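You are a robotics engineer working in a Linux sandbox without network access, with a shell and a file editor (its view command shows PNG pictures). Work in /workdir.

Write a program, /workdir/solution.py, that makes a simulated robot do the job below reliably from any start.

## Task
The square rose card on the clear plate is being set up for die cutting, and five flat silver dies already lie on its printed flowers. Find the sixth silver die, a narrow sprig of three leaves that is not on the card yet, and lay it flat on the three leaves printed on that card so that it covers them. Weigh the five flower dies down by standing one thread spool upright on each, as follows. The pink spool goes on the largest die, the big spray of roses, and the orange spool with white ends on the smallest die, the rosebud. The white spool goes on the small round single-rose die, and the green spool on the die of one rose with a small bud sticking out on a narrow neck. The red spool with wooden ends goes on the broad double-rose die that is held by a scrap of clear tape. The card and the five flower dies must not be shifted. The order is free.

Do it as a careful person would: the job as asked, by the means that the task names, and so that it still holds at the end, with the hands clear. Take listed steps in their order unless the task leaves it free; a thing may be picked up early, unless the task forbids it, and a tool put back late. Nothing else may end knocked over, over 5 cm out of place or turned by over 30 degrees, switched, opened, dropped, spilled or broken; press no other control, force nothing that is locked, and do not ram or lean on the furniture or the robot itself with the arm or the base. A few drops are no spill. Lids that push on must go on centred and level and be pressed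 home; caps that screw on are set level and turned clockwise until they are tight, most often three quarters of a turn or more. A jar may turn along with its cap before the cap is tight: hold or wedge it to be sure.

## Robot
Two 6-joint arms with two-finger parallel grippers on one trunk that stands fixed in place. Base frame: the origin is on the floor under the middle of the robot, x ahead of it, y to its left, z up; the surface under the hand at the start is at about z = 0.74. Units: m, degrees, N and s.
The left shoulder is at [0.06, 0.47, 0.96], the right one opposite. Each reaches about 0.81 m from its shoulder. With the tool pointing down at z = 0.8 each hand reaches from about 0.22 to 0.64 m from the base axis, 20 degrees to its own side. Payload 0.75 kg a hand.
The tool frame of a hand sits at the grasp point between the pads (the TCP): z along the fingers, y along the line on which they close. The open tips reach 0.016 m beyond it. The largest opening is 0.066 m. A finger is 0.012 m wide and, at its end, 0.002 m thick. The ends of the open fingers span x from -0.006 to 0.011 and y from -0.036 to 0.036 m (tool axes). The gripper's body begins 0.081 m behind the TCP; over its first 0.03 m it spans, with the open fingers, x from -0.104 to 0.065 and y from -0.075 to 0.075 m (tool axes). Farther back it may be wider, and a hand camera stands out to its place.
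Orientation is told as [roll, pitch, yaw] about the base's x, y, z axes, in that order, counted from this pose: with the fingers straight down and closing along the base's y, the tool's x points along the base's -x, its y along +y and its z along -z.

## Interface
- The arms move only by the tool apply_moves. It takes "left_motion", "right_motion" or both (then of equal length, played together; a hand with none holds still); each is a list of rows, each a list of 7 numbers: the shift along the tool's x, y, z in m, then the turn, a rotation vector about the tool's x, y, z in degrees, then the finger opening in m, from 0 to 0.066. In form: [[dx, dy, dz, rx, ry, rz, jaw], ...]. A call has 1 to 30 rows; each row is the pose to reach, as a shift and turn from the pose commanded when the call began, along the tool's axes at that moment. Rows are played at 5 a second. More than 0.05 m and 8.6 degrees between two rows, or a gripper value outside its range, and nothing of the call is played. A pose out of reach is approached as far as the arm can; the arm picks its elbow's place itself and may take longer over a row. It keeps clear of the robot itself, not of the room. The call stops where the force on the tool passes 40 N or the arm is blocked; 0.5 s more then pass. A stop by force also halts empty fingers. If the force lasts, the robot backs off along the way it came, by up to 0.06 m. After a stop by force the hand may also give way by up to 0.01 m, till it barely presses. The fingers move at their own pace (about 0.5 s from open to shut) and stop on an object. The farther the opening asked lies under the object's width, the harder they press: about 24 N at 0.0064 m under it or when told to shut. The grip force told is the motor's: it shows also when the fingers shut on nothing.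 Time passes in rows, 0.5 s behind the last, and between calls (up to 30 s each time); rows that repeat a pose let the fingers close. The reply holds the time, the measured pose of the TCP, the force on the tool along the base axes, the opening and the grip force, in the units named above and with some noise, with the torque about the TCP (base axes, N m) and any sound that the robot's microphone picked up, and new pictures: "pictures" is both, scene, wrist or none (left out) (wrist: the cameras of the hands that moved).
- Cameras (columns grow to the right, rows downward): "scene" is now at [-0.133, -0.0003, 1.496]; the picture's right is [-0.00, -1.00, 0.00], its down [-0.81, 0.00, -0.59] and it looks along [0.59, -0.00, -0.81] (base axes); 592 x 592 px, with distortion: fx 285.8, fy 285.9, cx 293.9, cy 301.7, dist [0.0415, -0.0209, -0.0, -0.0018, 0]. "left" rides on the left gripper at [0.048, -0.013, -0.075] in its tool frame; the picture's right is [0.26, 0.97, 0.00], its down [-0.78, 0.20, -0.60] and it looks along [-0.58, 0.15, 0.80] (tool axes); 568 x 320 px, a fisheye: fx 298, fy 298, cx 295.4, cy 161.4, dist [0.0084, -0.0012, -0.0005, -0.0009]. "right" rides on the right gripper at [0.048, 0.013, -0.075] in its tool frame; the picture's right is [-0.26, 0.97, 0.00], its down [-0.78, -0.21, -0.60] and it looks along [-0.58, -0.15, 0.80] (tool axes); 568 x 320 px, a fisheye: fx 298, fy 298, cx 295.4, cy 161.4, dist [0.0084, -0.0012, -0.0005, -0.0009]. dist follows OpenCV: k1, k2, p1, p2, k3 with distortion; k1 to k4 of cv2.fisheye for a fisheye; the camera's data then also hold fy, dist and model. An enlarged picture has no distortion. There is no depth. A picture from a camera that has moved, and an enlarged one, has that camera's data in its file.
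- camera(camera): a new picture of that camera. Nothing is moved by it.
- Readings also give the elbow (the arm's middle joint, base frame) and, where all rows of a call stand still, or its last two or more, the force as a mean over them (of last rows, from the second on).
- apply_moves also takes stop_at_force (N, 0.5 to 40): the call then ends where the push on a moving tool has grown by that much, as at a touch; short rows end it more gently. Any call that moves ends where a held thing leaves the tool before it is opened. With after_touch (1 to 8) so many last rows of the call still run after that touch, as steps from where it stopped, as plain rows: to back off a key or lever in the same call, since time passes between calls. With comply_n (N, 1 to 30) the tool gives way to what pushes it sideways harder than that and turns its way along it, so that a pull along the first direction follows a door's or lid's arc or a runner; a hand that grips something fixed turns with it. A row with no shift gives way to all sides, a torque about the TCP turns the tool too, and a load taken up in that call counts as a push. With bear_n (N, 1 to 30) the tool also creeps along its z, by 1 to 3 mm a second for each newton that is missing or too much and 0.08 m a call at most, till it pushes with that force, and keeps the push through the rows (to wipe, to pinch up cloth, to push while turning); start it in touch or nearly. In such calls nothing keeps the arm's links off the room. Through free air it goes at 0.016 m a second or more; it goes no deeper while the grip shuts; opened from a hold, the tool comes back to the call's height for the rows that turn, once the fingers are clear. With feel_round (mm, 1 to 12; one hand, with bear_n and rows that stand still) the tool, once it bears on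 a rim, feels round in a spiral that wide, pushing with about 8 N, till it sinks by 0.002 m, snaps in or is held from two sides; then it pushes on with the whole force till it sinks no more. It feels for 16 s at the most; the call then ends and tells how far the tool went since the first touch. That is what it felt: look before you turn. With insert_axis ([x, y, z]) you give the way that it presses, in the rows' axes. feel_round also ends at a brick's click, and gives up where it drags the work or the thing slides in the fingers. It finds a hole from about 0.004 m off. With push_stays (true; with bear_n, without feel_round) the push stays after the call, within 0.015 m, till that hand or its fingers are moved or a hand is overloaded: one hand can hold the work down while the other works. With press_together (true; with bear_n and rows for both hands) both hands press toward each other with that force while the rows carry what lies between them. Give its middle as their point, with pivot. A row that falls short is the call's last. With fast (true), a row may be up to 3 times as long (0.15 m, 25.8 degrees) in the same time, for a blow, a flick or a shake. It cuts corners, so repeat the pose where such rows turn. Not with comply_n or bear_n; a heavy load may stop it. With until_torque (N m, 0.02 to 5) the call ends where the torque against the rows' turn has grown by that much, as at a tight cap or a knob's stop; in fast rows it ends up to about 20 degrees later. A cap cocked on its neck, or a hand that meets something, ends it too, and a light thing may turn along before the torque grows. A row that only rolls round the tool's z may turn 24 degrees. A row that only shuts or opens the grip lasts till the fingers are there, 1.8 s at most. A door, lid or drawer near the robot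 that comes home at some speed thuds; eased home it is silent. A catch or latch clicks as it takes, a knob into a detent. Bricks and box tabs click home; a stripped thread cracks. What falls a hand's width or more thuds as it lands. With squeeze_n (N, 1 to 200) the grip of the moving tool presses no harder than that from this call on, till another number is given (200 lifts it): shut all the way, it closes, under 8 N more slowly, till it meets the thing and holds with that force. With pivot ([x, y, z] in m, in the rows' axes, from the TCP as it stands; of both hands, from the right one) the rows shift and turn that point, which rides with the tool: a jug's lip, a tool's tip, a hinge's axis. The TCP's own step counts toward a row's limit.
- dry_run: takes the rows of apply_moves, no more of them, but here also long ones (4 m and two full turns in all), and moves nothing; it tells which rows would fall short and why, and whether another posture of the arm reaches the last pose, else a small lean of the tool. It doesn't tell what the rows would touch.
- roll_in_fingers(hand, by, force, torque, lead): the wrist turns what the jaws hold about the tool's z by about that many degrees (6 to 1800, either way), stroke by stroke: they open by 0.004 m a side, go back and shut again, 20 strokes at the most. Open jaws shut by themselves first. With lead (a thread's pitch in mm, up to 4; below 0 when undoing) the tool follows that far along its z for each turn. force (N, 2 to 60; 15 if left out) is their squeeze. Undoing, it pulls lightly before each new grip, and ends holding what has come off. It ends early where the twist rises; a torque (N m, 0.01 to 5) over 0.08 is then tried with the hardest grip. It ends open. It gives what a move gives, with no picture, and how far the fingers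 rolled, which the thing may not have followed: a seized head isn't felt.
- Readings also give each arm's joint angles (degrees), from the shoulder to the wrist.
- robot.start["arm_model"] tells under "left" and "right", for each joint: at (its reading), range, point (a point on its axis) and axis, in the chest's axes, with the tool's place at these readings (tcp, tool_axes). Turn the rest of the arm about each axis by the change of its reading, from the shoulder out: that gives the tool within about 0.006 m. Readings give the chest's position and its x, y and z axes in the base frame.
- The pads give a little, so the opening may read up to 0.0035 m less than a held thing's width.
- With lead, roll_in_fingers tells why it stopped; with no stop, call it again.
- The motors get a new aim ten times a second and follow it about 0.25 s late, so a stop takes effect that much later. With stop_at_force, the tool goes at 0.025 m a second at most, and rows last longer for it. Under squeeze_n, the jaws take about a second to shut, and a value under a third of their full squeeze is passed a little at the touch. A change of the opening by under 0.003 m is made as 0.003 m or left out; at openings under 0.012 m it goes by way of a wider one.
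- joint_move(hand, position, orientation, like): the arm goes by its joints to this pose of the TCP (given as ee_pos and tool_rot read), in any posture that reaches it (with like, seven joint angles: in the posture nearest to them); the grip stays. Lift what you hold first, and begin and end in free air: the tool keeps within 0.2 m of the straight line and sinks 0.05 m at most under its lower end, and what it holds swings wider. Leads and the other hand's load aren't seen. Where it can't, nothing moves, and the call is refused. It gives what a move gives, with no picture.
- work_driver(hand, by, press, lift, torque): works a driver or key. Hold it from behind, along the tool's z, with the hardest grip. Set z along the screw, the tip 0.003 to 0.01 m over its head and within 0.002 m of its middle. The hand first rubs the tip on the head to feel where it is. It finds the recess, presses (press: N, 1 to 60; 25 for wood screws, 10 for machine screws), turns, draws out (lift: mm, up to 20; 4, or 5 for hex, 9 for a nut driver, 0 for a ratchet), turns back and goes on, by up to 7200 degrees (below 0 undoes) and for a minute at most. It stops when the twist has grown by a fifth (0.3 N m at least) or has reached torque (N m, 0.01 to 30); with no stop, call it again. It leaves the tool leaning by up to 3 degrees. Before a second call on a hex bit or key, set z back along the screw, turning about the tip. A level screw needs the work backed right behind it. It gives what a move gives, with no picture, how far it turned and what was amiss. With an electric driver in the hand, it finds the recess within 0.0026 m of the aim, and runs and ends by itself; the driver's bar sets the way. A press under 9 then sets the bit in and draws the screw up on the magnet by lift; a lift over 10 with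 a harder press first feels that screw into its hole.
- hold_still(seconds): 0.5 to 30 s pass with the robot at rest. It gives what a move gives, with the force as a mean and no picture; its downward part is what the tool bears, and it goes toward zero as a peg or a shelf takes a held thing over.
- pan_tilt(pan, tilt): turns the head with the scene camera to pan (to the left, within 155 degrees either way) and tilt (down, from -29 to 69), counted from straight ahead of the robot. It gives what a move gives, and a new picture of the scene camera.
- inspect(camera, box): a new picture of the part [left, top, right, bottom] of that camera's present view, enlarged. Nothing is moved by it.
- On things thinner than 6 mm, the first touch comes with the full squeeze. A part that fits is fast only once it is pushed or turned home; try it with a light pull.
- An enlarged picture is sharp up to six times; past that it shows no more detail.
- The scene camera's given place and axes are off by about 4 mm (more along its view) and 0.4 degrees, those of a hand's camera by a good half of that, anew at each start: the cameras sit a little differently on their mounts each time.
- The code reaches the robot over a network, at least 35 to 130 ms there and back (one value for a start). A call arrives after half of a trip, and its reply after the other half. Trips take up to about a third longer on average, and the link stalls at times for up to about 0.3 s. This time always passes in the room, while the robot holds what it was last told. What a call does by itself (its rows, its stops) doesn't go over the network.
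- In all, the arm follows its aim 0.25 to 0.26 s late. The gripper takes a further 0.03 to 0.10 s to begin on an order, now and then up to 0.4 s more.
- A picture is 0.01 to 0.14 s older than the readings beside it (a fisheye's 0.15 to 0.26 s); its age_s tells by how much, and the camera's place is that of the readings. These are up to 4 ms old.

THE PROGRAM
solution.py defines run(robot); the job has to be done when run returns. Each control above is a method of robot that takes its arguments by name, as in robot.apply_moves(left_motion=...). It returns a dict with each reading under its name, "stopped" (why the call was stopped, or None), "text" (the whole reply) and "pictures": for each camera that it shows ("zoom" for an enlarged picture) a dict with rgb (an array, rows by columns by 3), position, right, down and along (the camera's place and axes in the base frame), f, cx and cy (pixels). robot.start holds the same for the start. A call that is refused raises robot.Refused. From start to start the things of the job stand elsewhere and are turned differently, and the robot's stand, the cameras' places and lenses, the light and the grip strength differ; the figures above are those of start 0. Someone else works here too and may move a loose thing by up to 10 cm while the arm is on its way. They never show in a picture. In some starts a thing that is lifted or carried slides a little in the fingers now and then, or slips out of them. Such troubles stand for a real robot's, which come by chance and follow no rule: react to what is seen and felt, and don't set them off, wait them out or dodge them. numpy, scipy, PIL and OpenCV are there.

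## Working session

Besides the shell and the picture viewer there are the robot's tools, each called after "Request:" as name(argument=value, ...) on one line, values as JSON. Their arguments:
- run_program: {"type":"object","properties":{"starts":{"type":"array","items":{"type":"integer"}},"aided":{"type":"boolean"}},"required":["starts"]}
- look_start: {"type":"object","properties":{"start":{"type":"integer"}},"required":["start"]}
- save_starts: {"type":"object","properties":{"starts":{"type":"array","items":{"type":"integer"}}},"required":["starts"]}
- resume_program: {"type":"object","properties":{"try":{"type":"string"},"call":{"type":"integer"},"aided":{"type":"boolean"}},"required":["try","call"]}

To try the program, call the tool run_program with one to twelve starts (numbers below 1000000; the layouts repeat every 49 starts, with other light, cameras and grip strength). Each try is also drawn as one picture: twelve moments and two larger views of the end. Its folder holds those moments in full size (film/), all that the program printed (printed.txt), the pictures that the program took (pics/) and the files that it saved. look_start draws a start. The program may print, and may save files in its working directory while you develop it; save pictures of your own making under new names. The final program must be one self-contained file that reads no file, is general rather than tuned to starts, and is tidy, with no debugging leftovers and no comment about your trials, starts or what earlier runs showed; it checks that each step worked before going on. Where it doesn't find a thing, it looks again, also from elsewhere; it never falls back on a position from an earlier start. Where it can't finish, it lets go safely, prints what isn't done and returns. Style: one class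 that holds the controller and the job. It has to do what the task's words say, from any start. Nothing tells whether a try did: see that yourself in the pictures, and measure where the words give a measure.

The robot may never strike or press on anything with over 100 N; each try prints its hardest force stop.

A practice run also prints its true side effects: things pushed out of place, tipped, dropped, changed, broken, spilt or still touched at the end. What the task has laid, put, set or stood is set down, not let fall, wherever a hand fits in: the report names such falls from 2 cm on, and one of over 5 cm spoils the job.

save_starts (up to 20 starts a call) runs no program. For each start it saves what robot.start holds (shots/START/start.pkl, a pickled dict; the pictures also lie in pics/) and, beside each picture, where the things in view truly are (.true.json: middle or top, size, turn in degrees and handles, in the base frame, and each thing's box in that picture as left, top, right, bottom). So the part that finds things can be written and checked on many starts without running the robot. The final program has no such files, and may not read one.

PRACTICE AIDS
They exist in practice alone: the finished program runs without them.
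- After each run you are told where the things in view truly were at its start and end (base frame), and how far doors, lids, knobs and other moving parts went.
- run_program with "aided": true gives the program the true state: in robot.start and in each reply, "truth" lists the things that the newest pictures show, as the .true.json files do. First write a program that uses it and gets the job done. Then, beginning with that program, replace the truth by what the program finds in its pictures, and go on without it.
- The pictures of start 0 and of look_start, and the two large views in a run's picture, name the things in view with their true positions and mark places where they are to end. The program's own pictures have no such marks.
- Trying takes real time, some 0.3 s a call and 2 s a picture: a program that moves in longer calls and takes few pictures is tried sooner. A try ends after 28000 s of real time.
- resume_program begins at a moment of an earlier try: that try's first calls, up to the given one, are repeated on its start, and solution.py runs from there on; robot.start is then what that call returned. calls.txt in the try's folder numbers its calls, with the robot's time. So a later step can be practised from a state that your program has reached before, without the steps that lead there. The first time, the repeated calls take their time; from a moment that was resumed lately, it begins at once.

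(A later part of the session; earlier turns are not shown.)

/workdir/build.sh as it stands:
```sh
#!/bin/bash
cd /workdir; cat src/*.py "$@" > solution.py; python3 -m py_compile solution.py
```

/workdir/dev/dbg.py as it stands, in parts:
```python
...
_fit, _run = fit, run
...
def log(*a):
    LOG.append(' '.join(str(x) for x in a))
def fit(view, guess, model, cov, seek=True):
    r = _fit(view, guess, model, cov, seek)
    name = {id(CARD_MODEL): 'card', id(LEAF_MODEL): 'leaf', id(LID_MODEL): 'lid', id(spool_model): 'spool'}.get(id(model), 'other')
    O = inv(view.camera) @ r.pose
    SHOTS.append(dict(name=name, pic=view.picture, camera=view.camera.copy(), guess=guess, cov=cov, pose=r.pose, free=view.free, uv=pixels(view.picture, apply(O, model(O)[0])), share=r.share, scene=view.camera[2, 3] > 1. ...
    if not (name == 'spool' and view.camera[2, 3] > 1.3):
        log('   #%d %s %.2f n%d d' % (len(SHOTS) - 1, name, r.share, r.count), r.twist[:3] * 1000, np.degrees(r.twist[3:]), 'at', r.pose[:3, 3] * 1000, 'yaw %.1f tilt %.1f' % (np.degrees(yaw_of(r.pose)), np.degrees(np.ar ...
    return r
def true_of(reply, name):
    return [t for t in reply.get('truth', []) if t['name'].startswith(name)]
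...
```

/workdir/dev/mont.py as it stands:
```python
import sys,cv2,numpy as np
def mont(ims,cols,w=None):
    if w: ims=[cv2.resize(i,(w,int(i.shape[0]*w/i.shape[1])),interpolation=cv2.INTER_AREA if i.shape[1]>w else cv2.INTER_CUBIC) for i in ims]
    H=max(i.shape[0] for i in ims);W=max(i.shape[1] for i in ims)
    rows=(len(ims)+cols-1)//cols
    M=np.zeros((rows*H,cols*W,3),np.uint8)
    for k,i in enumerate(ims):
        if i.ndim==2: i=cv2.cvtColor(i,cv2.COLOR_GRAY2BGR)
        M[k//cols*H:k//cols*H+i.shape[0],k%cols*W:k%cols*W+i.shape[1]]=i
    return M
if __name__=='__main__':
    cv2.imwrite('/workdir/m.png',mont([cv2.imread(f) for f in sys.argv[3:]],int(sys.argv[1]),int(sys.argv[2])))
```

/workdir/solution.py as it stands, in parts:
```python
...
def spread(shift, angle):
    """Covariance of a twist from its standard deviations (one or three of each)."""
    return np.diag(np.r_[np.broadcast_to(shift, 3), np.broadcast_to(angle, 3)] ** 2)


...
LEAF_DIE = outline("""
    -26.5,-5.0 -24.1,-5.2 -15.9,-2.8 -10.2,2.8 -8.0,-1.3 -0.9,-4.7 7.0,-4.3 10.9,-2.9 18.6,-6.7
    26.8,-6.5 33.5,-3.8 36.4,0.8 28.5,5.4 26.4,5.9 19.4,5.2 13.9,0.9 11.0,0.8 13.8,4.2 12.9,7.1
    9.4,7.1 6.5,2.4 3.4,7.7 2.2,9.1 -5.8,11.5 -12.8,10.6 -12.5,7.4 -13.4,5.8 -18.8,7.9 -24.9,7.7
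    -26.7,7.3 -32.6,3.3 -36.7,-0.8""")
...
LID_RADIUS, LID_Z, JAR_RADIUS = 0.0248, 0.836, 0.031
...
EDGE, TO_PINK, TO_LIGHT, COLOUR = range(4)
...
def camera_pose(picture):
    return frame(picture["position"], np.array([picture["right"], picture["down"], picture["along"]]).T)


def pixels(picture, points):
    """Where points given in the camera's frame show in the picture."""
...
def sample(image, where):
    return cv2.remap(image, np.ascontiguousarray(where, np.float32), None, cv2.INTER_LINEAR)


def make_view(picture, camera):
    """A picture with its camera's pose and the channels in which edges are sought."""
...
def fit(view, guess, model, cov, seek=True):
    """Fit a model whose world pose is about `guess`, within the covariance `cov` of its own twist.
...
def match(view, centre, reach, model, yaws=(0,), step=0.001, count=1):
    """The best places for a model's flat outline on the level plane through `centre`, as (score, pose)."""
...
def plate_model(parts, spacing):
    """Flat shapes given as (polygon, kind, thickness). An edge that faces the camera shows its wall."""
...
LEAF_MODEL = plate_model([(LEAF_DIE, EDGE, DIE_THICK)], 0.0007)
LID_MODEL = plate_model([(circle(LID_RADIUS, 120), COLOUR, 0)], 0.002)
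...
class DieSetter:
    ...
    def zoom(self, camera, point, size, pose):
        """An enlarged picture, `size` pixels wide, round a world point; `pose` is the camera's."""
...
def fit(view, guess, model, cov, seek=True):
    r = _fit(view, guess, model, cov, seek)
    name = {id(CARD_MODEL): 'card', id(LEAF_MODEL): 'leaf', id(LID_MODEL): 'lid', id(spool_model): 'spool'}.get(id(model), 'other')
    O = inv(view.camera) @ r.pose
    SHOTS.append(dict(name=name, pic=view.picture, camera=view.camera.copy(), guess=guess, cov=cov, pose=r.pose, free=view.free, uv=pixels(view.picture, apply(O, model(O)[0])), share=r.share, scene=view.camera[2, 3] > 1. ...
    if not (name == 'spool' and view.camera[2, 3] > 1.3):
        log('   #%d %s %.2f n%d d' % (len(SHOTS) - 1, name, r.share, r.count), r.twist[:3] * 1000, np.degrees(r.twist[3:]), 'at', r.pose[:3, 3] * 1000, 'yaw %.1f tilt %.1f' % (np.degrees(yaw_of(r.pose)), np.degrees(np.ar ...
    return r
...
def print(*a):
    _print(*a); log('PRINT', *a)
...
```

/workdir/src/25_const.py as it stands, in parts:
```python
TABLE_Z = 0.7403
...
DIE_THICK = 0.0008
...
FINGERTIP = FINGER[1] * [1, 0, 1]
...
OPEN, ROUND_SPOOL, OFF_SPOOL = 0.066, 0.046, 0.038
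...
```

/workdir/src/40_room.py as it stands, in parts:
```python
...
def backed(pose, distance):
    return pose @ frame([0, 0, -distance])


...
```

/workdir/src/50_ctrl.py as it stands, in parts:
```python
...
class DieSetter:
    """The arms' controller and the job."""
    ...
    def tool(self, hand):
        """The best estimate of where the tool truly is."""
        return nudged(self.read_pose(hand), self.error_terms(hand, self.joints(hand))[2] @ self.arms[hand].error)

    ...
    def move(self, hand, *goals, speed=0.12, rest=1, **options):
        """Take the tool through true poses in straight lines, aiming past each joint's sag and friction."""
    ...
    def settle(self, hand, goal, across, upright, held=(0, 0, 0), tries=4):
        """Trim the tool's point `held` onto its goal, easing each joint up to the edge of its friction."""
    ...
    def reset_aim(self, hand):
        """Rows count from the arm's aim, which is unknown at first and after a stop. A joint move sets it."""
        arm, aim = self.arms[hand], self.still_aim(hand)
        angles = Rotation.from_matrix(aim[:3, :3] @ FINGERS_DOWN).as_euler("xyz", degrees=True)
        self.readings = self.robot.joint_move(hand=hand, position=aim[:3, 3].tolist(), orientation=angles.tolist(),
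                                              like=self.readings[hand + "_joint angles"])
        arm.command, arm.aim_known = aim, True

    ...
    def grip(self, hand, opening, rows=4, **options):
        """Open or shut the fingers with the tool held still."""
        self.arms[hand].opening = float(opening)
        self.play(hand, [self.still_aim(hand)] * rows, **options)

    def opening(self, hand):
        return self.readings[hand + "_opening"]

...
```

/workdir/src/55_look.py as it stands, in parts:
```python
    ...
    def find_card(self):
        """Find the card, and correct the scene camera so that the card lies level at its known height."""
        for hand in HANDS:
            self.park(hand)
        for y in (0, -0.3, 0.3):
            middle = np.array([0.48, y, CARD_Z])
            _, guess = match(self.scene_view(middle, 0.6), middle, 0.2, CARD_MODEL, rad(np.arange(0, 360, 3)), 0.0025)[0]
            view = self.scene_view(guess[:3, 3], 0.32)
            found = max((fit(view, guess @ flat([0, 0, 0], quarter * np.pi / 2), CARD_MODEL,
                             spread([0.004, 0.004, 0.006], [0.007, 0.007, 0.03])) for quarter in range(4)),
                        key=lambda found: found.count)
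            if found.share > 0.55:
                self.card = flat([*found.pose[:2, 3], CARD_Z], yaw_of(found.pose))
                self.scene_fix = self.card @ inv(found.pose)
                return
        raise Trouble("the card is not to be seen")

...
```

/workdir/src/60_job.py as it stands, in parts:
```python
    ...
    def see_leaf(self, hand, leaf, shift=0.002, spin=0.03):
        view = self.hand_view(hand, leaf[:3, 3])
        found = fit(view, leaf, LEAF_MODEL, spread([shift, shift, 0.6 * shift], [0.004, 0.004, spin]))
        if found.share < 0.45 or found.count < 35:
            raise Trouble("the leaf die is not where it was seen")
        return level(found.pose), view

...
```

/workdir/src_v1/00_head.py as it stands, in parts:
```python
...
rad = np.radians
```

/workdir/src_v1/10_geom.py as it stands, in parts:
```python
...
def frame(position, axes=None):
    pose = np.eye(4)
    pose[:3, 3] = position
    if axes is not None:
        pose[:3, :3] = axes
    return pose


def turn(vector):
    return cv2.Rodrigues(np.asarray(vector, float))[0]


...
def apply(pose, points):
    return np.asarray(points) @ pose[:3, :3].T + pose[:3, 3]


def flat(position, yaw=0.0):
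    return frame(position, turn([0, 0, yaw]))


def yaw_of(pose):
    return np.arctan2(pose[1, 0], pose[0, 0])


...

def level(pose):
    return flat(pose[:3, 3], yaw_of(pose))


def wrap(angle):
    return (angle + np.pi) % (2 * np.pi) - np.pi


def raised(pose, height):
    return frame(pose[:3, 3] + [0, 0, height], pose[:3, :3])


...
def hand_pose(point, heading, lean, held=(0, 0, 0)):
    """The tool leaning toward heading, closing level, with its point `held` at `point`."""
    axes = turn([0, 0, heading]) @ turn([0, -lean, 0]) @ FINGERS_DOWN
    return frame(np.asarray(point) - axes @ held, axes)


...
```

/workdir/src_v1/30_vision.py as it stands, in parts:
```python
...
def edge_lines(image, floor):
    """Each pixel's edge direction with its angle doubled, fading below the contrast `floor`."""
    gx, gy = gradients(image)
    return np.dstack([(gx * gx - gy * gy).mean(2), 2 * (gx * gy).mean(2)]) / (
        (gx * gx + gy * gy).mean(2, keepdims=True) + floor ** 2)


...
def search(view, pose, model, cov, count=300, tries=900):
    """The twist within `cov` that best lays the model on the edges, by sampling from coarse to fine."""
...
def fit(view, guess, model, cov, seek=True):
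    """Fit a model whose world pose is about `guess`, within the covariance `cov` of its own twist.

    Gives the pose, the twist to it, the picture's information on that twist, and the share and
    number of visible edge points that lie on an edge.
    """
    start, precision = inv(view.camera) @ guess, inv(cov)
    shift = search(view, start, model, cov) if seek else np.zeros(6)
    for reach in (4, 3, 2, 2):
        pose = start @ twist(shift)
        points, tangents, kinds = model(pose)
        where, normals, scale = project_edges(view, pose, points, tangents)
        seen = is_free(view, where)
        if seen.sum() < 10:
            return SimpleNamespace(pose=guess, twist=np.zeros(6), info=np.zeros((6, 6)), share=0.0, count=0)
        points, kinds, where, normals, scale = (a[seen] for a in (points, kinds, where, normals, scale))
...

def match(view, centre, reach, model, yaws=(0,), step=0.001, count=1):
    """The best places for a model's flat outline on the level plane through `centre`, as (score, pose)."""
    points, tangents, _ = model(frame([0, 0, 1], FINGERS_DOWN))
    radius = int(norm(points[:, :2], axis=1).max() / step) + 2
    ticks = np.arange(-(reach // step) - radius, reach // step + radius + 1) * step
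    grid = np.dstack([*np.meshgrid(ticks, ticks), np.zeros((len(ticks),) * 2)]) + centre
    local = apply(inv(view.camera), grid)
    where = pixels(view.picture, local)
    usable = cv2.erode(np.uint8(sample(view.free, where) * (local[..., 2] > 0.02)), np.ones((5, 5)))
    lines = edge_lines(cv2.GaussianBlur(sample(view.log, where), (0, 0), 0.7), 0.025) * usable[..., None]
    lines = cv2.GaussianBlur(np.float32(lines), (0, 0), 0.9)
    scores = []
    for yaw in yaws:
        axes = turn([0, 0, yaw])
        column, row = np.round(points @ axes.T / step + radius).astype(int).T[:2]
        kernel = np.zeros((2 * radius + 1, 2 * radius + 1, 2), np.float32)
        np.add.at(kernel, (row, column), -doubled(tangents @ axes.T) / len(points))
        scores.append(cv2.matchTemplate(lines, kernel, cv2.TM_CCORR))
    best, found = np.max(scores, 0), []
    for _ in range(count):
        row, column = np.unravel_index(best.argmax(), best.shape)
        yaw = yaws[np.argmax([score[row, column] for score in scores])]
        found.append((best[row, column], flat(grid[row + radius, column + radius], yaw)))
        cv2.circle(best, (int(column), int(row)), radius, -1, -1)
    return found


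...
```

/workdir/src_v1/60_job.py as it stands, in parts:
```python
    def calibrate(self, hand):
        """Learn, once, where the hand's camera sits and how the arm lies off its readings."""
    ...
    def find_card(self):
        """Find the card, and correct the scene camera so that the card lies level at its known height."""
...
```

```bash
cd /workdir && cat > dev/x4.py <<'EOF'

def _run(robot):
    J = DieSetter(robot); hand = 'right'
    J.find_card(); J.grip(hand, OPEN, squeeze_n=200); J.calibrate(hand)
    leaf = flat([0.3318, -0.2652, TABLE_Z], rad(10.4))
    tip = lambda: apply(J.tool(hand), FINGERTIP) * 1000
    def st(tag): log('  ', tag, 'opening', J.opening(hand), J.readings['right_grasp_force'], 'force', J.readings['right_wrist_force'], 'tip', tip())
    def truth():
        t = true_of(J.robot.camera(camera='scene'), 'leaf trio')[0]
        log('   yaw now', t['yaw'] + 118.3)
        return flat([t['centre'][0] + 0.002, t['centre'][1] + 0.004, TABLE_Z], rad(t['yaw'] + 118.3))
    # name, fingertip place, heading relative to the die, jaw, centre of the turn, turn
    for name, at, rel, jaw, centre, spin in (('top', [0, 0.001, DIE_THICK], 90, 0.046, [0, 0], -40), ('top', [0, 0.001, DIE_THICK], 90, 0.046, [0, 0], 40),
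            ('cage', [-0.022, 0.001, 0], 10, 0.018, [0.02, 0], 40), ('cage', [-0.022, 0.001, 0], 10, 0.018, [0.02, 0], -40),
            ('spanner', [0, 0.001, 0], 50, 0.04, [0, 0], 50), ('sweep', [0.024, 0.014, 0], 20, 0.003, [-0.025, 0], -45)):
      try:
        log('TRIAL', name, spin)
        def pose(h=0):
            C = leaf @ frame([*centre, 0]); S = C @ flat([0, 0, 0], rad(h)) @ inv(C) @ leaf @ flat(at, rad(rel))
            return hand_pose(S[:3, 3], yaw_of(S), rad(4), FINGERTIP)
        J.arms[hand].opening = OPEN
        J.move(hand, backed(hand_pose(leaf[:3, 3], rad(30), 0), 0.06))
        leaf, _ = J.see_leaf(hand, leaf, 0.004, 0.1)
        J.arms[hand].opening = jaw
        J.move(hand, raised(pose(), 0.006), speed=0.1)
        J.settle(hand, raised(pose(), 0.004), 0.001, 0.003, FINGERTIP)
        J.move(hand, raised(pose(), -0.002), speed=0.01); st('pressed')
        J.move(hand, *[raised(pose(spin * k / 5), -0.002) for k in range(1, 6)], speed=0.06); st('turned')
        J.move(hand, raised(J.tool(hand), 0.03), speed=0.05)
      except Trouble as t: log(t); J.move(hand, raised(J.tool(hand), 0.02)); J.reset_aim(hand)
      leaf = truth()
EOF
./build.sh dev/dbg.py dev/x4.py
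```

```text
(no output)
```

Request:
resume_program(try="025_start7", call=47, aided=true)

```text
start 7: the program ran to its end; ended at 176 s after 64 calls; force stops 0; side effects: none; picture: runs/031_start7/film.png
truly, at the start (base frame, m): leaf trio die middle [0.471, -0.251, 0.837], turned -90.0 degrees; leaves printed on the pink topper top [0.475, -0.056, 0.746], turned -92.0 degrees; thread spool middle [0.283, 0.24, 0.762], turned 115.0 degrees; rose spray die middle [0.42, 0.021, 0.746], turned -92.0 degrees; thread spool middle [0.277, -0.088, 0.762], turned 132.0 degrees; rose and bud die middle [0.394, -0.038, 0.746], turned -92.0 degrees; thread spool middle [0.283, 0.156, 0.762], turned -16.0 degrees; double rose die middle [0.478, 0.043, 0.746], turned -92.0 degrees; thread spool middle [0.344, 0.209, 0.762], turned -29.0 degrees; single rose die middle [0.49, -0.014, 0.746], turned -92.0 degrees; thread spool middle [0.275, -0.02, 0.762], turned -174.0 degrees; rosebud die middle [0.442, -0.048, 0.746], turned -92.0 degrees; bead jar lid middle [0.47, -0.25, 0.829], turned -90.0 degrees; lamp head middle [0.577, 0.163, 1.196], turned to -0.0 degrees (shut 0.0, open 60.0); bead jar middle [0.47, -0.25, 0.786], turned -90.0 degrees; brown non-stick liner middle [0.424, 0.034, 0.74], turned -90.0 degrees
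truly, at the end (base frame, m): leaf trio die middle [0.342, -0.279, 0.74], turned -108.0 degrees; leaves printed on the pink topper top [0.475, -0.056, 0.746], turned -92.0 degrees; thread spool middle [0.283, 0.24, 0.762], turned 115.0 degrees; rose spray die middle [0.42, 0.021, 0.746], turned -92.0 degrees; thread spool middle [0.277, -0.088, 0.762], turned 132.0 degrees; rose and bud die middle [0.394, -0.038, 0.746], turned -92.0 degrees; thread spool middle [0.283, 0.156, 0.762], turned -16.0 degrees; double rose die middle [0.478, 0.043, 0.746], turned -92.0 degrees; thread spool middle [0.344, 0.209, 0.762], turned -29.0 degrees; single rose die middle [0.49, -0.014, 0.746], turned -92.0 degrees; thread spool middle [0.275, -0.02, 0.762], turned -174.0 degrees; rosebud die middle [0.442, -0.048, 0.746], turned -92.0 degrees; bead jar middle [0.47, -0.25, 0.786], turned -90.0 degrees; bead jar lid middle [0.47, -0.25, 0.829], turned -90.0 degrees; scored cutting plate middle [0.418, 0.001, 0.744], turned -91.0 degrees; frosted plastic shim middle [0.291, 0.424, 0.74], turned -52.0 degrees
truly, parts that move: lamp head turns from 0 (shut) to 60 (open) degrees: -0 at the start, -0 to -0 on the way, -0 at the end
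```

```bash
cd /workdir && d=$(ls -d runs/* | tail -1); sed -n '/TRIAL/,$p' $d/log.txt | grep -v -E "grip c|settle c|move c" | cut -c1-200
```

```text
TRIAL top -40
   #8 leaf 0.87 n227 d [-0.  -0.8  0.3] [-0.   0.1 -0.1] at [ 331.9 -266.   740.6] yaw 10.3 tilt 0.1
   pressed opening 0.0458 0.0 force [-1.4, -3.4, 14.6] tip [ 331.4 -266.   740.1]
      TRUE leaf trio die (0.334, -0.261, 0.74, -134.0, 0)
   turned opening 0.046 0.0 force [6.3, 5.2, -6.4] tip [ 333.8 -262.9  740.4]
   yaw now -15.700000000000003
TRIAL top 40
   #9 leaf 0.89 n233 d [ 1.4 -0.6  0.2] [-0.   0.   0.4] at [ 337.2 -257.9  740.5] yaw -15.3 tilt 0.0
      TRUE leaf trio die (0.335, -0.26, 0.74, -134.0, 0)
   pressed opening 0.0461 0.7 force [-11.0, -8.3, 9.4] tip [ 339.4 -256.4  740.3]
      TRUE leaf trio die (0.336, -0.265, 0.74, -111.0, 0)
   turned opening 0.046 0.2 force [-11.9, -5.9, 8.7] tip [ 338.3 -254.6  740.2]
   yaw now 7.299999999999997
TRIAL cage 40
   #10 leaf 0.88 n231 d [ 2.1 -0.6  0.6] [-0.   0.1  0.4] at [ 340.2 -261.3  740.9] yaw 7.7 tilt 0.1
   pressed opening 0.018 0.0 force [1.6, 1.7, 18.2] tip [ 318.1 -263.1  739.6]
      TRUE leaf trio die (0.344, -0.278, 0.74, -78.0, 0)
   turned opening 0.0175 0.0 force [-6.5, -3.0, 9.5] tip [ 333.1 -287.3  739.7]
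   yaw now 40.3
TRIAL cage -40
   #11 leaf 0.86 n225 d [ 0.8 -1.4  0. ] [-0.   0.1  0.9] at [ 347.5 -274.6  740.3] yaw 41.2 tilt 0.1
   pressed opening 0.0181 0.6 force [-1.6, -0.5, 16.3] tip [ 330.1 -289.1  739.5]
      TRUE leaf trio die (0.338, -0.268, 0.74, -103.0, 0)
   turned opening 0.0166 0.0 force [-4.2, -10.1, 15.5] tip [ 322.  -265.2  739.5]
      TRUE leaf trio die (0.337, -0.267, 0.74, -105.0, 0)
   yaw now 13.299999999999997
TRIAL spanner 50
   #12 leaf 0.86 n226 d [ 2.  -0.6 -0.1] [-0.   0.1  0.7] at [ 341.1 -263.1  740.2] yaw 14.0 tilt 0.1
      TRUE leaf trio die (0.339, -0.265, 0.74, -105.0, 0)
   pressed opening 0.0399 0.8 force [-13.2, -12.4, 17.0] tip [ 341.  -262.   739.7]
      TRUE leaf trio die (0.34, -0.264, 0.74, -68.0, 1)
   turned opening 0.0397 0.2 force [-10.0, -5.7, 7.5] tip [ 342.9 -260.7  739.8]
      TRUE leaf trio die (0.34, -0.265, 0.74, -68.0, 0)
   yaw now 50.3
TRIAL sweep -45
   #13 leaf 0.86 n226 d [ 0.4 -1.6  0. ] [-0.   0.   0.3] at [ 343.5 -261.7  740.3] yaw 50.6 tilt 0.0
   pressed opening 0.0033 0.8 force [-9.4, -8.5, 9.6] tip [ 348.7 -233.2  739.4]
      TRUE leaf trio die (0.343, -0.278, 0.74, -105.0, 0)
   turned opening 0.0032 0.2 force [10.6, 8.0, -8.3] tip [ 376.3 -260.   739.5]
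      TRUE leaf trio die (0.342, -0.279, 0.74, -108.0, 0)
   yaw now 10.299999999999997
```

```bash
cd /workdir && rm -rf src_v2 && cp -r src src_v2 && cat > dev/t21.py <<'EOF'
import sys,pickle,glob,json; sys.path[:0]=['/workdir','/workdir/dev']
from solution import *
from mont import mont
import time
# scene views after a drop and at the start: scores of die (both faces, two heights), lid and table edge
MIR=plate_model([((LEAF_DIE*[1,-1])[::-1], EDGE, DIE_THICK)], 0.0007)
def load(f):
    pic=json.load(open(f[:-4]+'.json')); pic['rgb']=cv2.imread(f)[...,::-1].copy(); return pic
ims=[]
for run,idx in (('020_start6',2),('020_start6',6),('020_start9',2),('020_start9',6),('020_start7',2),('020_start8',2),('019_start3',2),('019_start4',2),('019_start5',2),('019_start15',2)):
    fs=[f for f in sorted(glob.glob('/workdir/runs/%s/pics/*zoom.png'%run)) if load(f)['position'][2]>1.3]
    if idx==6: idx=[i for i,f in enumerate(fs) if int(f.split('/')[-1][:3])>40][0]
    pic=load(fs[idx]); v=make_view(pic,camera_pose(pic)); print(run,fs[idx][-12:])
    out=[]
    for z in (LID_Z,TABLE_Z):
        for m in (LEAF_MODEL,MIR):
            r=match(v,np.array([0.42,-0.17,z]),0.24,m,rad(np.arange(0,360,5)),0.0012,2)
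            f=fit(v,r[0][1],m,spread([0.002,0.002,0.002],[0.004,0.004,0.05]))
            print('   z%.2f'%z,m is MIR,' | '.join('%.2f (%.0f %.0f) %.0f'%(s,*p[:2,3]*1000,np.degrees(yaw_of(p))) for s,p in r),'fit %.2f'%f.share)
    r=match(v,np.array([0.42,-0.17,LID_Z]),0.24,LID_MODEL,count=3)
    print('   lid',' | '.join('%.2f (%.0f %.0f) %.2f'%(s,*p[:2,3]*1000,fit(v,p,LID_MODEL,spread([0.002,0.002,0.0002],0.002)).share) for s,p in r))
    ims.append(pic['rgb'][...,::-1].copy())
cv2.imwrite('/workdir/m.png',mont([ims[i] for i in (1,3,5,7)],2,600))
EOF
python3 dev/t21.py
```

```text
020_start6 010_zoom.png
   z0.84 False 0.48 (523 -254) 30 | 0.40 (448 -51) 25 fit 0.95
   z0.84 True 0.37 (487 2) 85 | 0.37 (221 -32) 85 fit 0.38
   z0.74 False 0.47 (530 -58) 25 | 0.38 (270 -66) -95 fit 0.59
   z0.74 True 0.37 (270 -38) 95 | 0.36 (271 -114) 100 fit 0.34
   lid 0.55 (521 -252) 0.72 | 0.37 (435 -222) 0.43 | 0.34 (459 36) 0.38
020_start6 058_zoom.png
   z0.84 False 0.41 (448 -51) 25 | 0.38 (221 -10) -85 fit 0.43
   z0.84 True 0.38 (487 2) 85 | 0.37 (221 -49) 90 fit 0.34
   z0.74 False 0.48 (530 -58) 25 | 0.44 (539 -189) -145 fit 0.59
   z0.74 True 0.38 (270 -19) 95 | 0.36 (271 -57) 100 fit 0.34
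   lid 0.72 (521 -251) 0.82 | 0.37 (437 -222) 0.44 | 0.35 (459 36) 0.37
020_start9 011_zoom.png
   z0.84 False 0.45 (512 -244) 30 | 0.41 (440 -44) 25 fit 0.90
   z0.84 True 0.38 (204 -222) -90 | 0.37 (216 -108) 85 fit 0.43
   z0.74 False 0.47 (521 -50) 25 | 0.38 (263 -79) -95 fit 0.53
   z0.74 True 0.38 (409 23) 90 | 0.37 (263 -105) 100 fit 0.27
   lid 0.55 (511 -244) 0.78 | 0.38 (430 -215) 0.42 | 0.35 (364 -36) 0.34
020_start9 062_zoom.png
   z0.84 False 0.41 (440 -44) 25 | 0.40 (204 -229) 95 fit 0.34
   z0.84 True 0.39 (204 -223) -90 | 0.37 (480 4) 85 fit 0.48
   z0.74 False 0.46 (521 -50) 25 | 0.38 (263 -79) -95 fit 0.55
   z0.74 True 0.45 (504 -151) -5 | 0.38 (409 23) 90 fit 0.58
   lid 0.70 (511 -244) 0.89 | 0.38 (430 -215) 0.42 | 0.34 (364 -36) 0.33
020_start7 010_zoom.png
   z0.84 False 0.50 (475 -246) 30 | 0.42 (454 35) 90 fit 0.95
   z0.84 True 0.41 (454 24) -90 | 0.38 (184 -126) 90 fit 0.45
   z0.74 False 0.46 (484 -50) 25 | 0.44 (536 46) 90 fit 0.56
   z0.74 True 0.42 (536 26) -90 | 0.37 (371 23) 90 fit 0.45
   lid 0.55 (473 -244) 0.53 | 0.38 (406 -216) 0.43 | 0.35 (418 41) 0.33
020_start8 010_zoom.png
   z0.84 False 0.57 (578 -199) 30 | 0.39 (493 -1) 25 fit 0.88
   z0.84 True 0.35 (530 46) -90 | 0.33 (470 -14) -175 fit 0.42
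   z0.74 False 0.47 (586 -2) 25 | 0.35 (632 47) -95 fit 0.60
   z0.74 True 0.35 (634 26) 80 | 0.34 (632 64) 95 fit 0.40
   lid 0.46 (557 -192) 0.54 | 0.37 (203 -60) 0.35 | 0.34 (495 -173) 0.51
019_start3 010_zoom.png
   z0.84 False 0.47 (516 -204) 30 | 0.39 (445 -8) 25 fit 0.95
   z0.84 True 0.36 (221 -85) 85 | 0.36 (217 -19) 80 fit 0.39
   z0.74 False 0.45 (527 -8) 25 | 0.37 (268 -15) -100 fit 0.56
   z0.74 True 0.37 (269 -62) 100 | 0.35 (268 -100) 100 fit 0.28
   lid 0.56 (514 -201) 0.77 | 0.38 (430 -178) 0.37 | 0.34 (368 1) 0.25
019_start4 010_zoom.png
   z0.84 False 0.52 (469 -302) 30 | 0.42 (403 -94) 25 fit 0.94
   z0.84 True 0.42 (446 -12) 80 | 0.36 (181 -122) 90 fit 0.44
   z0.74 False 0.48 (479 -108) 25 | 0.39 (527 -20) -95 fit 0.58
   z0.74 True 0.43 (528 -14) 80 | 0.36 (224 -84) 90 fit 0.37
   lid 0.53 (468 -300) 0.59 | 0.34 (392 -262) 0.51 | 0.34 (209 -194) 0.31
019_start5 011_zoom.png
   z0.84 False 0.47 (523 -260) 30 | 0.41 (446 -56) 25 fit 0.95
   z0.84 True 0.37 (221 -34) 90 | 0.37 (486 -2) 85 fit 0.31
   z0.74 False 0.46 (533 -63) 25 | 0.37 (271 -34) -95 fit 0.55
   z0.74 True 0.36 (271 33) 95 | 0.35 (271 -24) 95 fit 0.34
   lid 0.52 (521 -258) 0.66 | 0.35 (435 -224) 0.39 | 0.32 (332 -106) 0.23
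019_start15 010_zoom.png
   z0.84 False 0.53 (568 -302) 30 | 0.41 (486 -93) 25 fit 0.92
   z0.84 True 0.38 (526 -12) 85 | 0.35 (258 26) 85 fit 0.49
   z0.74 False 0.45 (576 -106) 25 | 0.37 (628 -15) 95 fit 0.60
   z0.74 True 0.38 (622 -15) 85 | 0.36 (464 -33) 90 fit 0.41
   lid 0.47 (546 -292) 0.67 | 0.35 (210 -103) 0.36 | 0.35 (475 -262) 0.38
```

View /workdir/m.png

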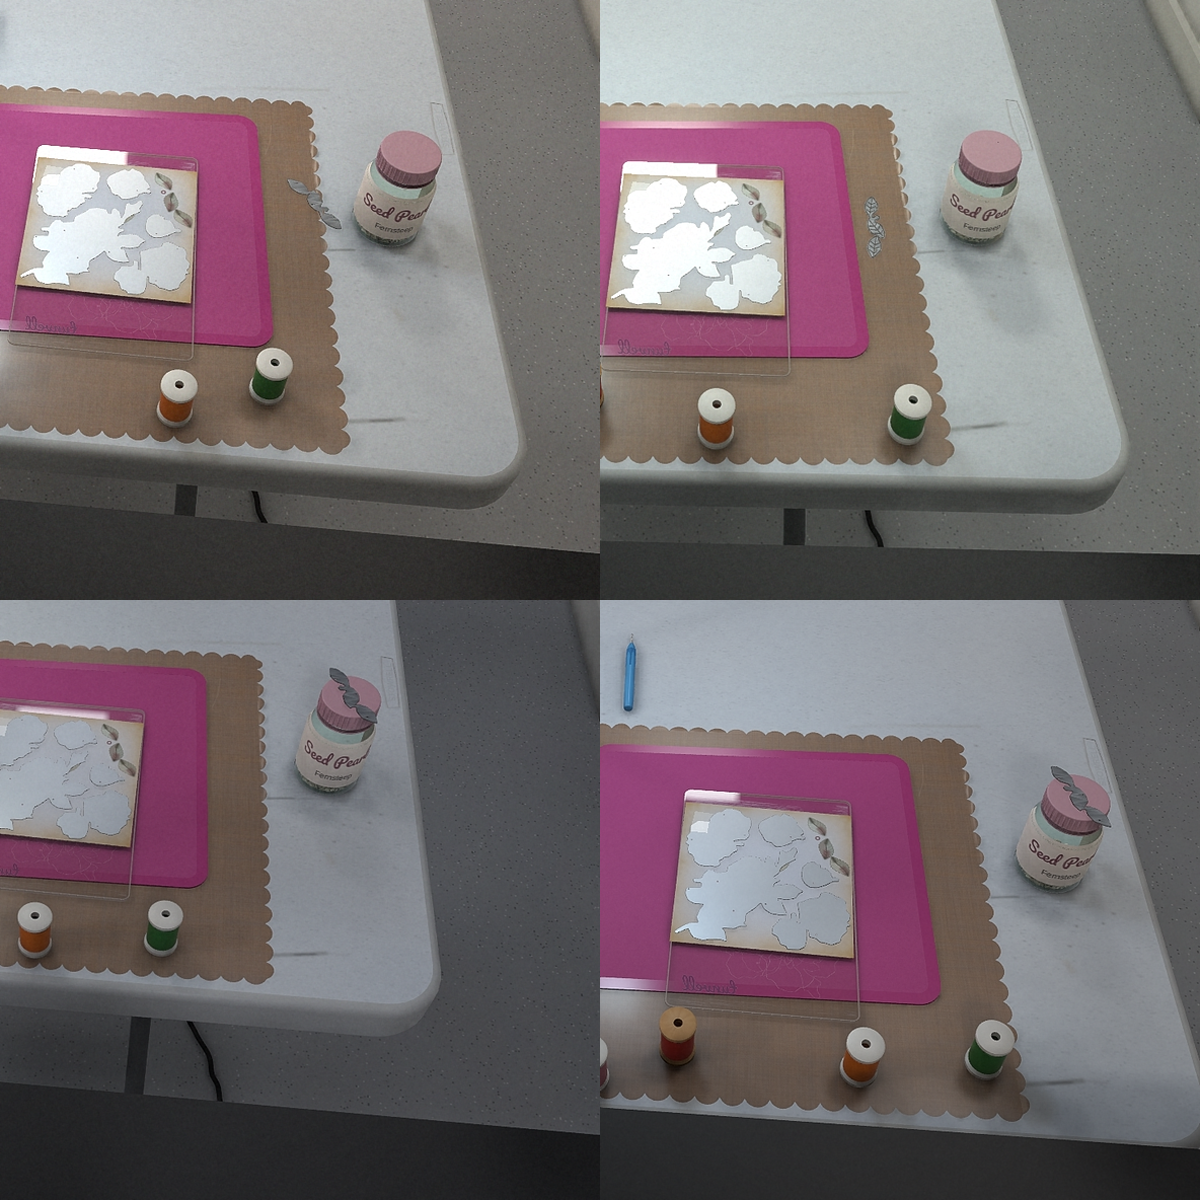

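```bash
cd /workdir && cat > dev/t22.py <<'EOF'
import sys,pickle,glob,json; sys.path[:0]=['/workdir','/workdir/dev']
from solution import *
def load(f):
    pic=json.load(open(f[:-4]+'.json')); pic['rgb']=cv2.imread(f)[...,::-1].copy(); return pic
for run in ('020_start6','020_start9','020_start7','020_start8','019_start3','019_start4','019_start5','019_start15','016_start0','017_start1','018_start2'):
    S=pickle.load(open('/workdir/runs/%s/shots.pkl'%run,'rb'))
    card=S[0]['pose']; s=[s for s in S if s['name']=='spool' and s['scene']][0]
    v=make_view(s['pic'],s['camera'])
    n=int(run.split('start')[1]); T={t['name']:t for t in json.load(open('/workdir/shots/%d/pics/000_scene.true.json'%n))['things']}
    jar=np.array(T['bead jar']['centre'])
    ys=jar[1]+np.arange(-0.2,0.03,0.001); xs=jar[0]-0.12+np.linspace(-0.04,0.04,40)
    g=np.dstack([*np.meshgrid(xs,ys),np.full((len(ys),len(xs)),TABLE_Z)])
    p=np.median(sample(v.light,pixels(v.picture,apply(inv(v.camera),g))),1); d=p[2:]-p[:-2]
    pk=[i for i in np.argsort(-d)[:12] if d[i]>=d[max(i-1,0)] and d[i]>=d[min(i+1,len(d)-1)]][:3]
    print(run,jar[:2],'card dy %.1f'%((card[1,3]-jar[1]-0.251)*1000),' '.join('%.0f:%.3f'%((ys[i+1]-jar[1])*1000,d[i]) for i in pk))
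EOF
python3 dev/t22.py
```

```text
020_start6 [ 0.5 -0.2] card dy -1.8 -164:4.735 -81:0.117 -84:0.103Traceback (most recent call last):
  File "/workdir/dev/t22.py", line 10, in <module>
    jar=np.array(T['bead jar']['centre'])
                 ~^^^^^^^^^^^^
KeyError: 'bead jar'
```

```bash
cd /workdir && python3 - <<'EOF'
s=open('dev/t22.py').read()
s=s.replace("jar=np.array(T['bead jar']['centre'])","jar=np.array(T['leaf trio die']['centre'])+[0,0.001,0] if 'leaf trio die' in T else card[:3,3]+[0.033,-0.249,0]")
s=s.replace("d=p[2:]-p[:-2]","d=p[2:]-p[:-2]; d[np.abs(d)>1]=0")
open('dev/t22.py','w').write(s)
EOF
python3 dev/t22.py
```

```text
020_start6 [ 0.5 -0.2] card dy -1.8 -81:0.116 -84:0.104 -162:0.057
020_start9 [ 0.5 -0.2] card dy 5.7 -78:0.136 -72:0.090 -164:0.033
020_start7 [ 0.5 -0.2] card dy 5.4 -73:0.134 -77:0.112 -154:0.022
020_start8 [ 0.6 -0.2] card dy 3.8 -80:0.161 -75:0.111 -119:0.014
019_start3 [ 0.5 -0.2] card dy -1.8 -79:0.115 -83:0.107 -6:0.015
019_start4 [ 0.5 -0.3] card dy -0.9 -102:0.576 -99:0.539 -83:0.182
019_start5 [ 0.5 -0.2] card dy -7.1 -167:0.534 -90:0.222 -85:0.097
019_start15 [ 0.6 -0.3] card dy 0.5 -125:0.754 -82:0.157 -78:0.084
016_start0 [ 0.5 -0.2] card dy -0.8 -170:0.832 -167:0.223 -84:0.162Traceback (most recent call last):
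  File "/workdir/dev/t22.py", line 6, in <module>
    S=pickle.load(open('/workdir/runs/%s/shots.pkl'%run,'rb'))
                  ~~~~^^^^^^^^^^^^^^^^^^^^^^^^^^^^^^^^^^^^^^^
FileNotFoundError: [Errno 2] No such file or directory: '/workdir/runs/017_start1/shots.pkl'
```

```bash
cd /workdir && python3 - <<'EOF'
import re
def sub(f,a,b,n=1):
    s=open(f).read(); assert s.count(a)>=1,(f,a); open(f,'w').write(s.replace(a,b) if n==0 else s.replace(a,b,n))
# geometry
sub('src/10_geom.py','''def level(pose):
    return flat(pose[:3, 3], yaw_of(pose))
''','''FACE_UP, FACE_DOWN = np.eye(3), np.diag([1.0, -1.0, -1.0])


def face_up(pose):
    return pose[2, 2] > 0


def level(pose):
    return frame(pose[:3, 3], turn([0, 0, yaw_of(pose)]) @ (FACE_UP if face_up(pose) else FACE_DOWN))
''')
sub('src/10_geom.py','''def wrap(angle):''','''def turns(degrees, face=FACE_UP):
    """The axes of a flat thing at every so many degrees of yaw."""
    return [turn([0, 0, yaw]) @ face for yaw in rad(np.arange(0, 360, degrees))]


def wrap(angle):''')
# match takes axes
sub('src/30_vision.py','def match(view, centre, reach, model, yaws=(0,), step=0.001, count=1):','def match(view, centre, reach, model, attitudes=(FACE_UP,), step=0.001, count=1):')
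sub('src/30_vision.py','''    for yaw in yaws:
        axes = turn([0, 0, yaw])
''','''    for axes in attitudes:
''')
sub('src/30_vision.py','''        yaw = yaws[np.argmax([score[row, column] for score in scores])]
        found.append((best[row, column], flat(grid[row + radius, column + radius], yaw)))''','''        axes = attitudes[np.argmax([score[row, column] for score in scores])]
        found.append((best[row, column], frame(grid[row + radius, column + radius], axes)))''')
sub('src/30_vision.py','def fit(view, guess, model, cov, seek=True):','def fit(view, guess, model, cov):')
sub('src/30_vision.py','search(view, start, model, cov) if seek else np.zeros(6)','search(view, start, model, cov)')
sub('src/30_vision.py','''    grid = np.dstack([*np.meshgrid(ticks, ticks), np.zeros((len(ticks),) * 2)]) + centre
    local = apply(inv(view.camera), grid)
    where = pixels(view.picture, local)
    usable = cv2.erode(np.uint8(sample(view.free, where) * (local[..., 2] > 0.02)), np.ones((5, 5)))
    lines = edge_lines(cv2.GaussianBlur(sample(view.log, where), (0, 0), 0.7), 0.025) * usable[..., None]
''','''    grid, colours, usable = from_above(view, centre, ticks, ticks)
    lines = edge_lines(cv2.GaussianBlur(colours, (0, 0), 0.7), 0.025) * usable[..., None]
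''')
sub('src/30_vision.py','''def match(view,''','''def from_above(view, centre, xs, ys):
    """A level grid round `centre`, the colours that the view shows there, and where these can be used."""
    grid = np.dstack([*np.meshgrid(xs, ys), np.zeros((len(ys), len(xs)))]) + centre
    local = apply(inv(view.camera), grid)
    where = pixels(view.picture, local)
    usable = cv2.erode(np.uint8(sample(view.free, where) * (local[..., 2] > 0.02)), np.ones((5, 5)))
    return grid, sample(view.log, where), usable


def match(view,''')
sub('src/55_look.py','CARD_MODEL, rad(np.arange(0, 360, 3)), 0.0025)','CARD_MODEL, turns(3), 0.0025)')
sub('dev/dbg.py','def fit(view, guess, model, cov, seek=True):\n    r = _fit(view, guess, model, cov, seek)','def fit(view, guess, model, cov):\n    r = _fit(view, guess, model, cov)')
EOF
grep -n "SHOULDER\|wall" dev/*.py | head; python3 - <<'EOF'
import sys,json,glob; sys.path[:0]=['/workdir']
import numpy as np,cv2
f=sorted(glob.glob('/workdir/runs/025_start7/pics/*zoom.png'))[-1]
p=json.load(open(f[:-4]+'.json'))
for u,v in ((1040-640,20),(1130-640,180),(1270-640,390)):
    d=np.array(p['along'])+np.array(p['right'])*(u-p['cx'])/p['f']+np.array(p['down'])*(v-p['cy'])/p['f']
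    print(np.round(np.array(p['position'])-d*p['position'][2]/d[2],3))
EOF
```

```text
[ 1.832 -1.076  0.   ]
[ 1.247 -1.086  0.   ]
[ 0.711 -1.135  0.   ]
```

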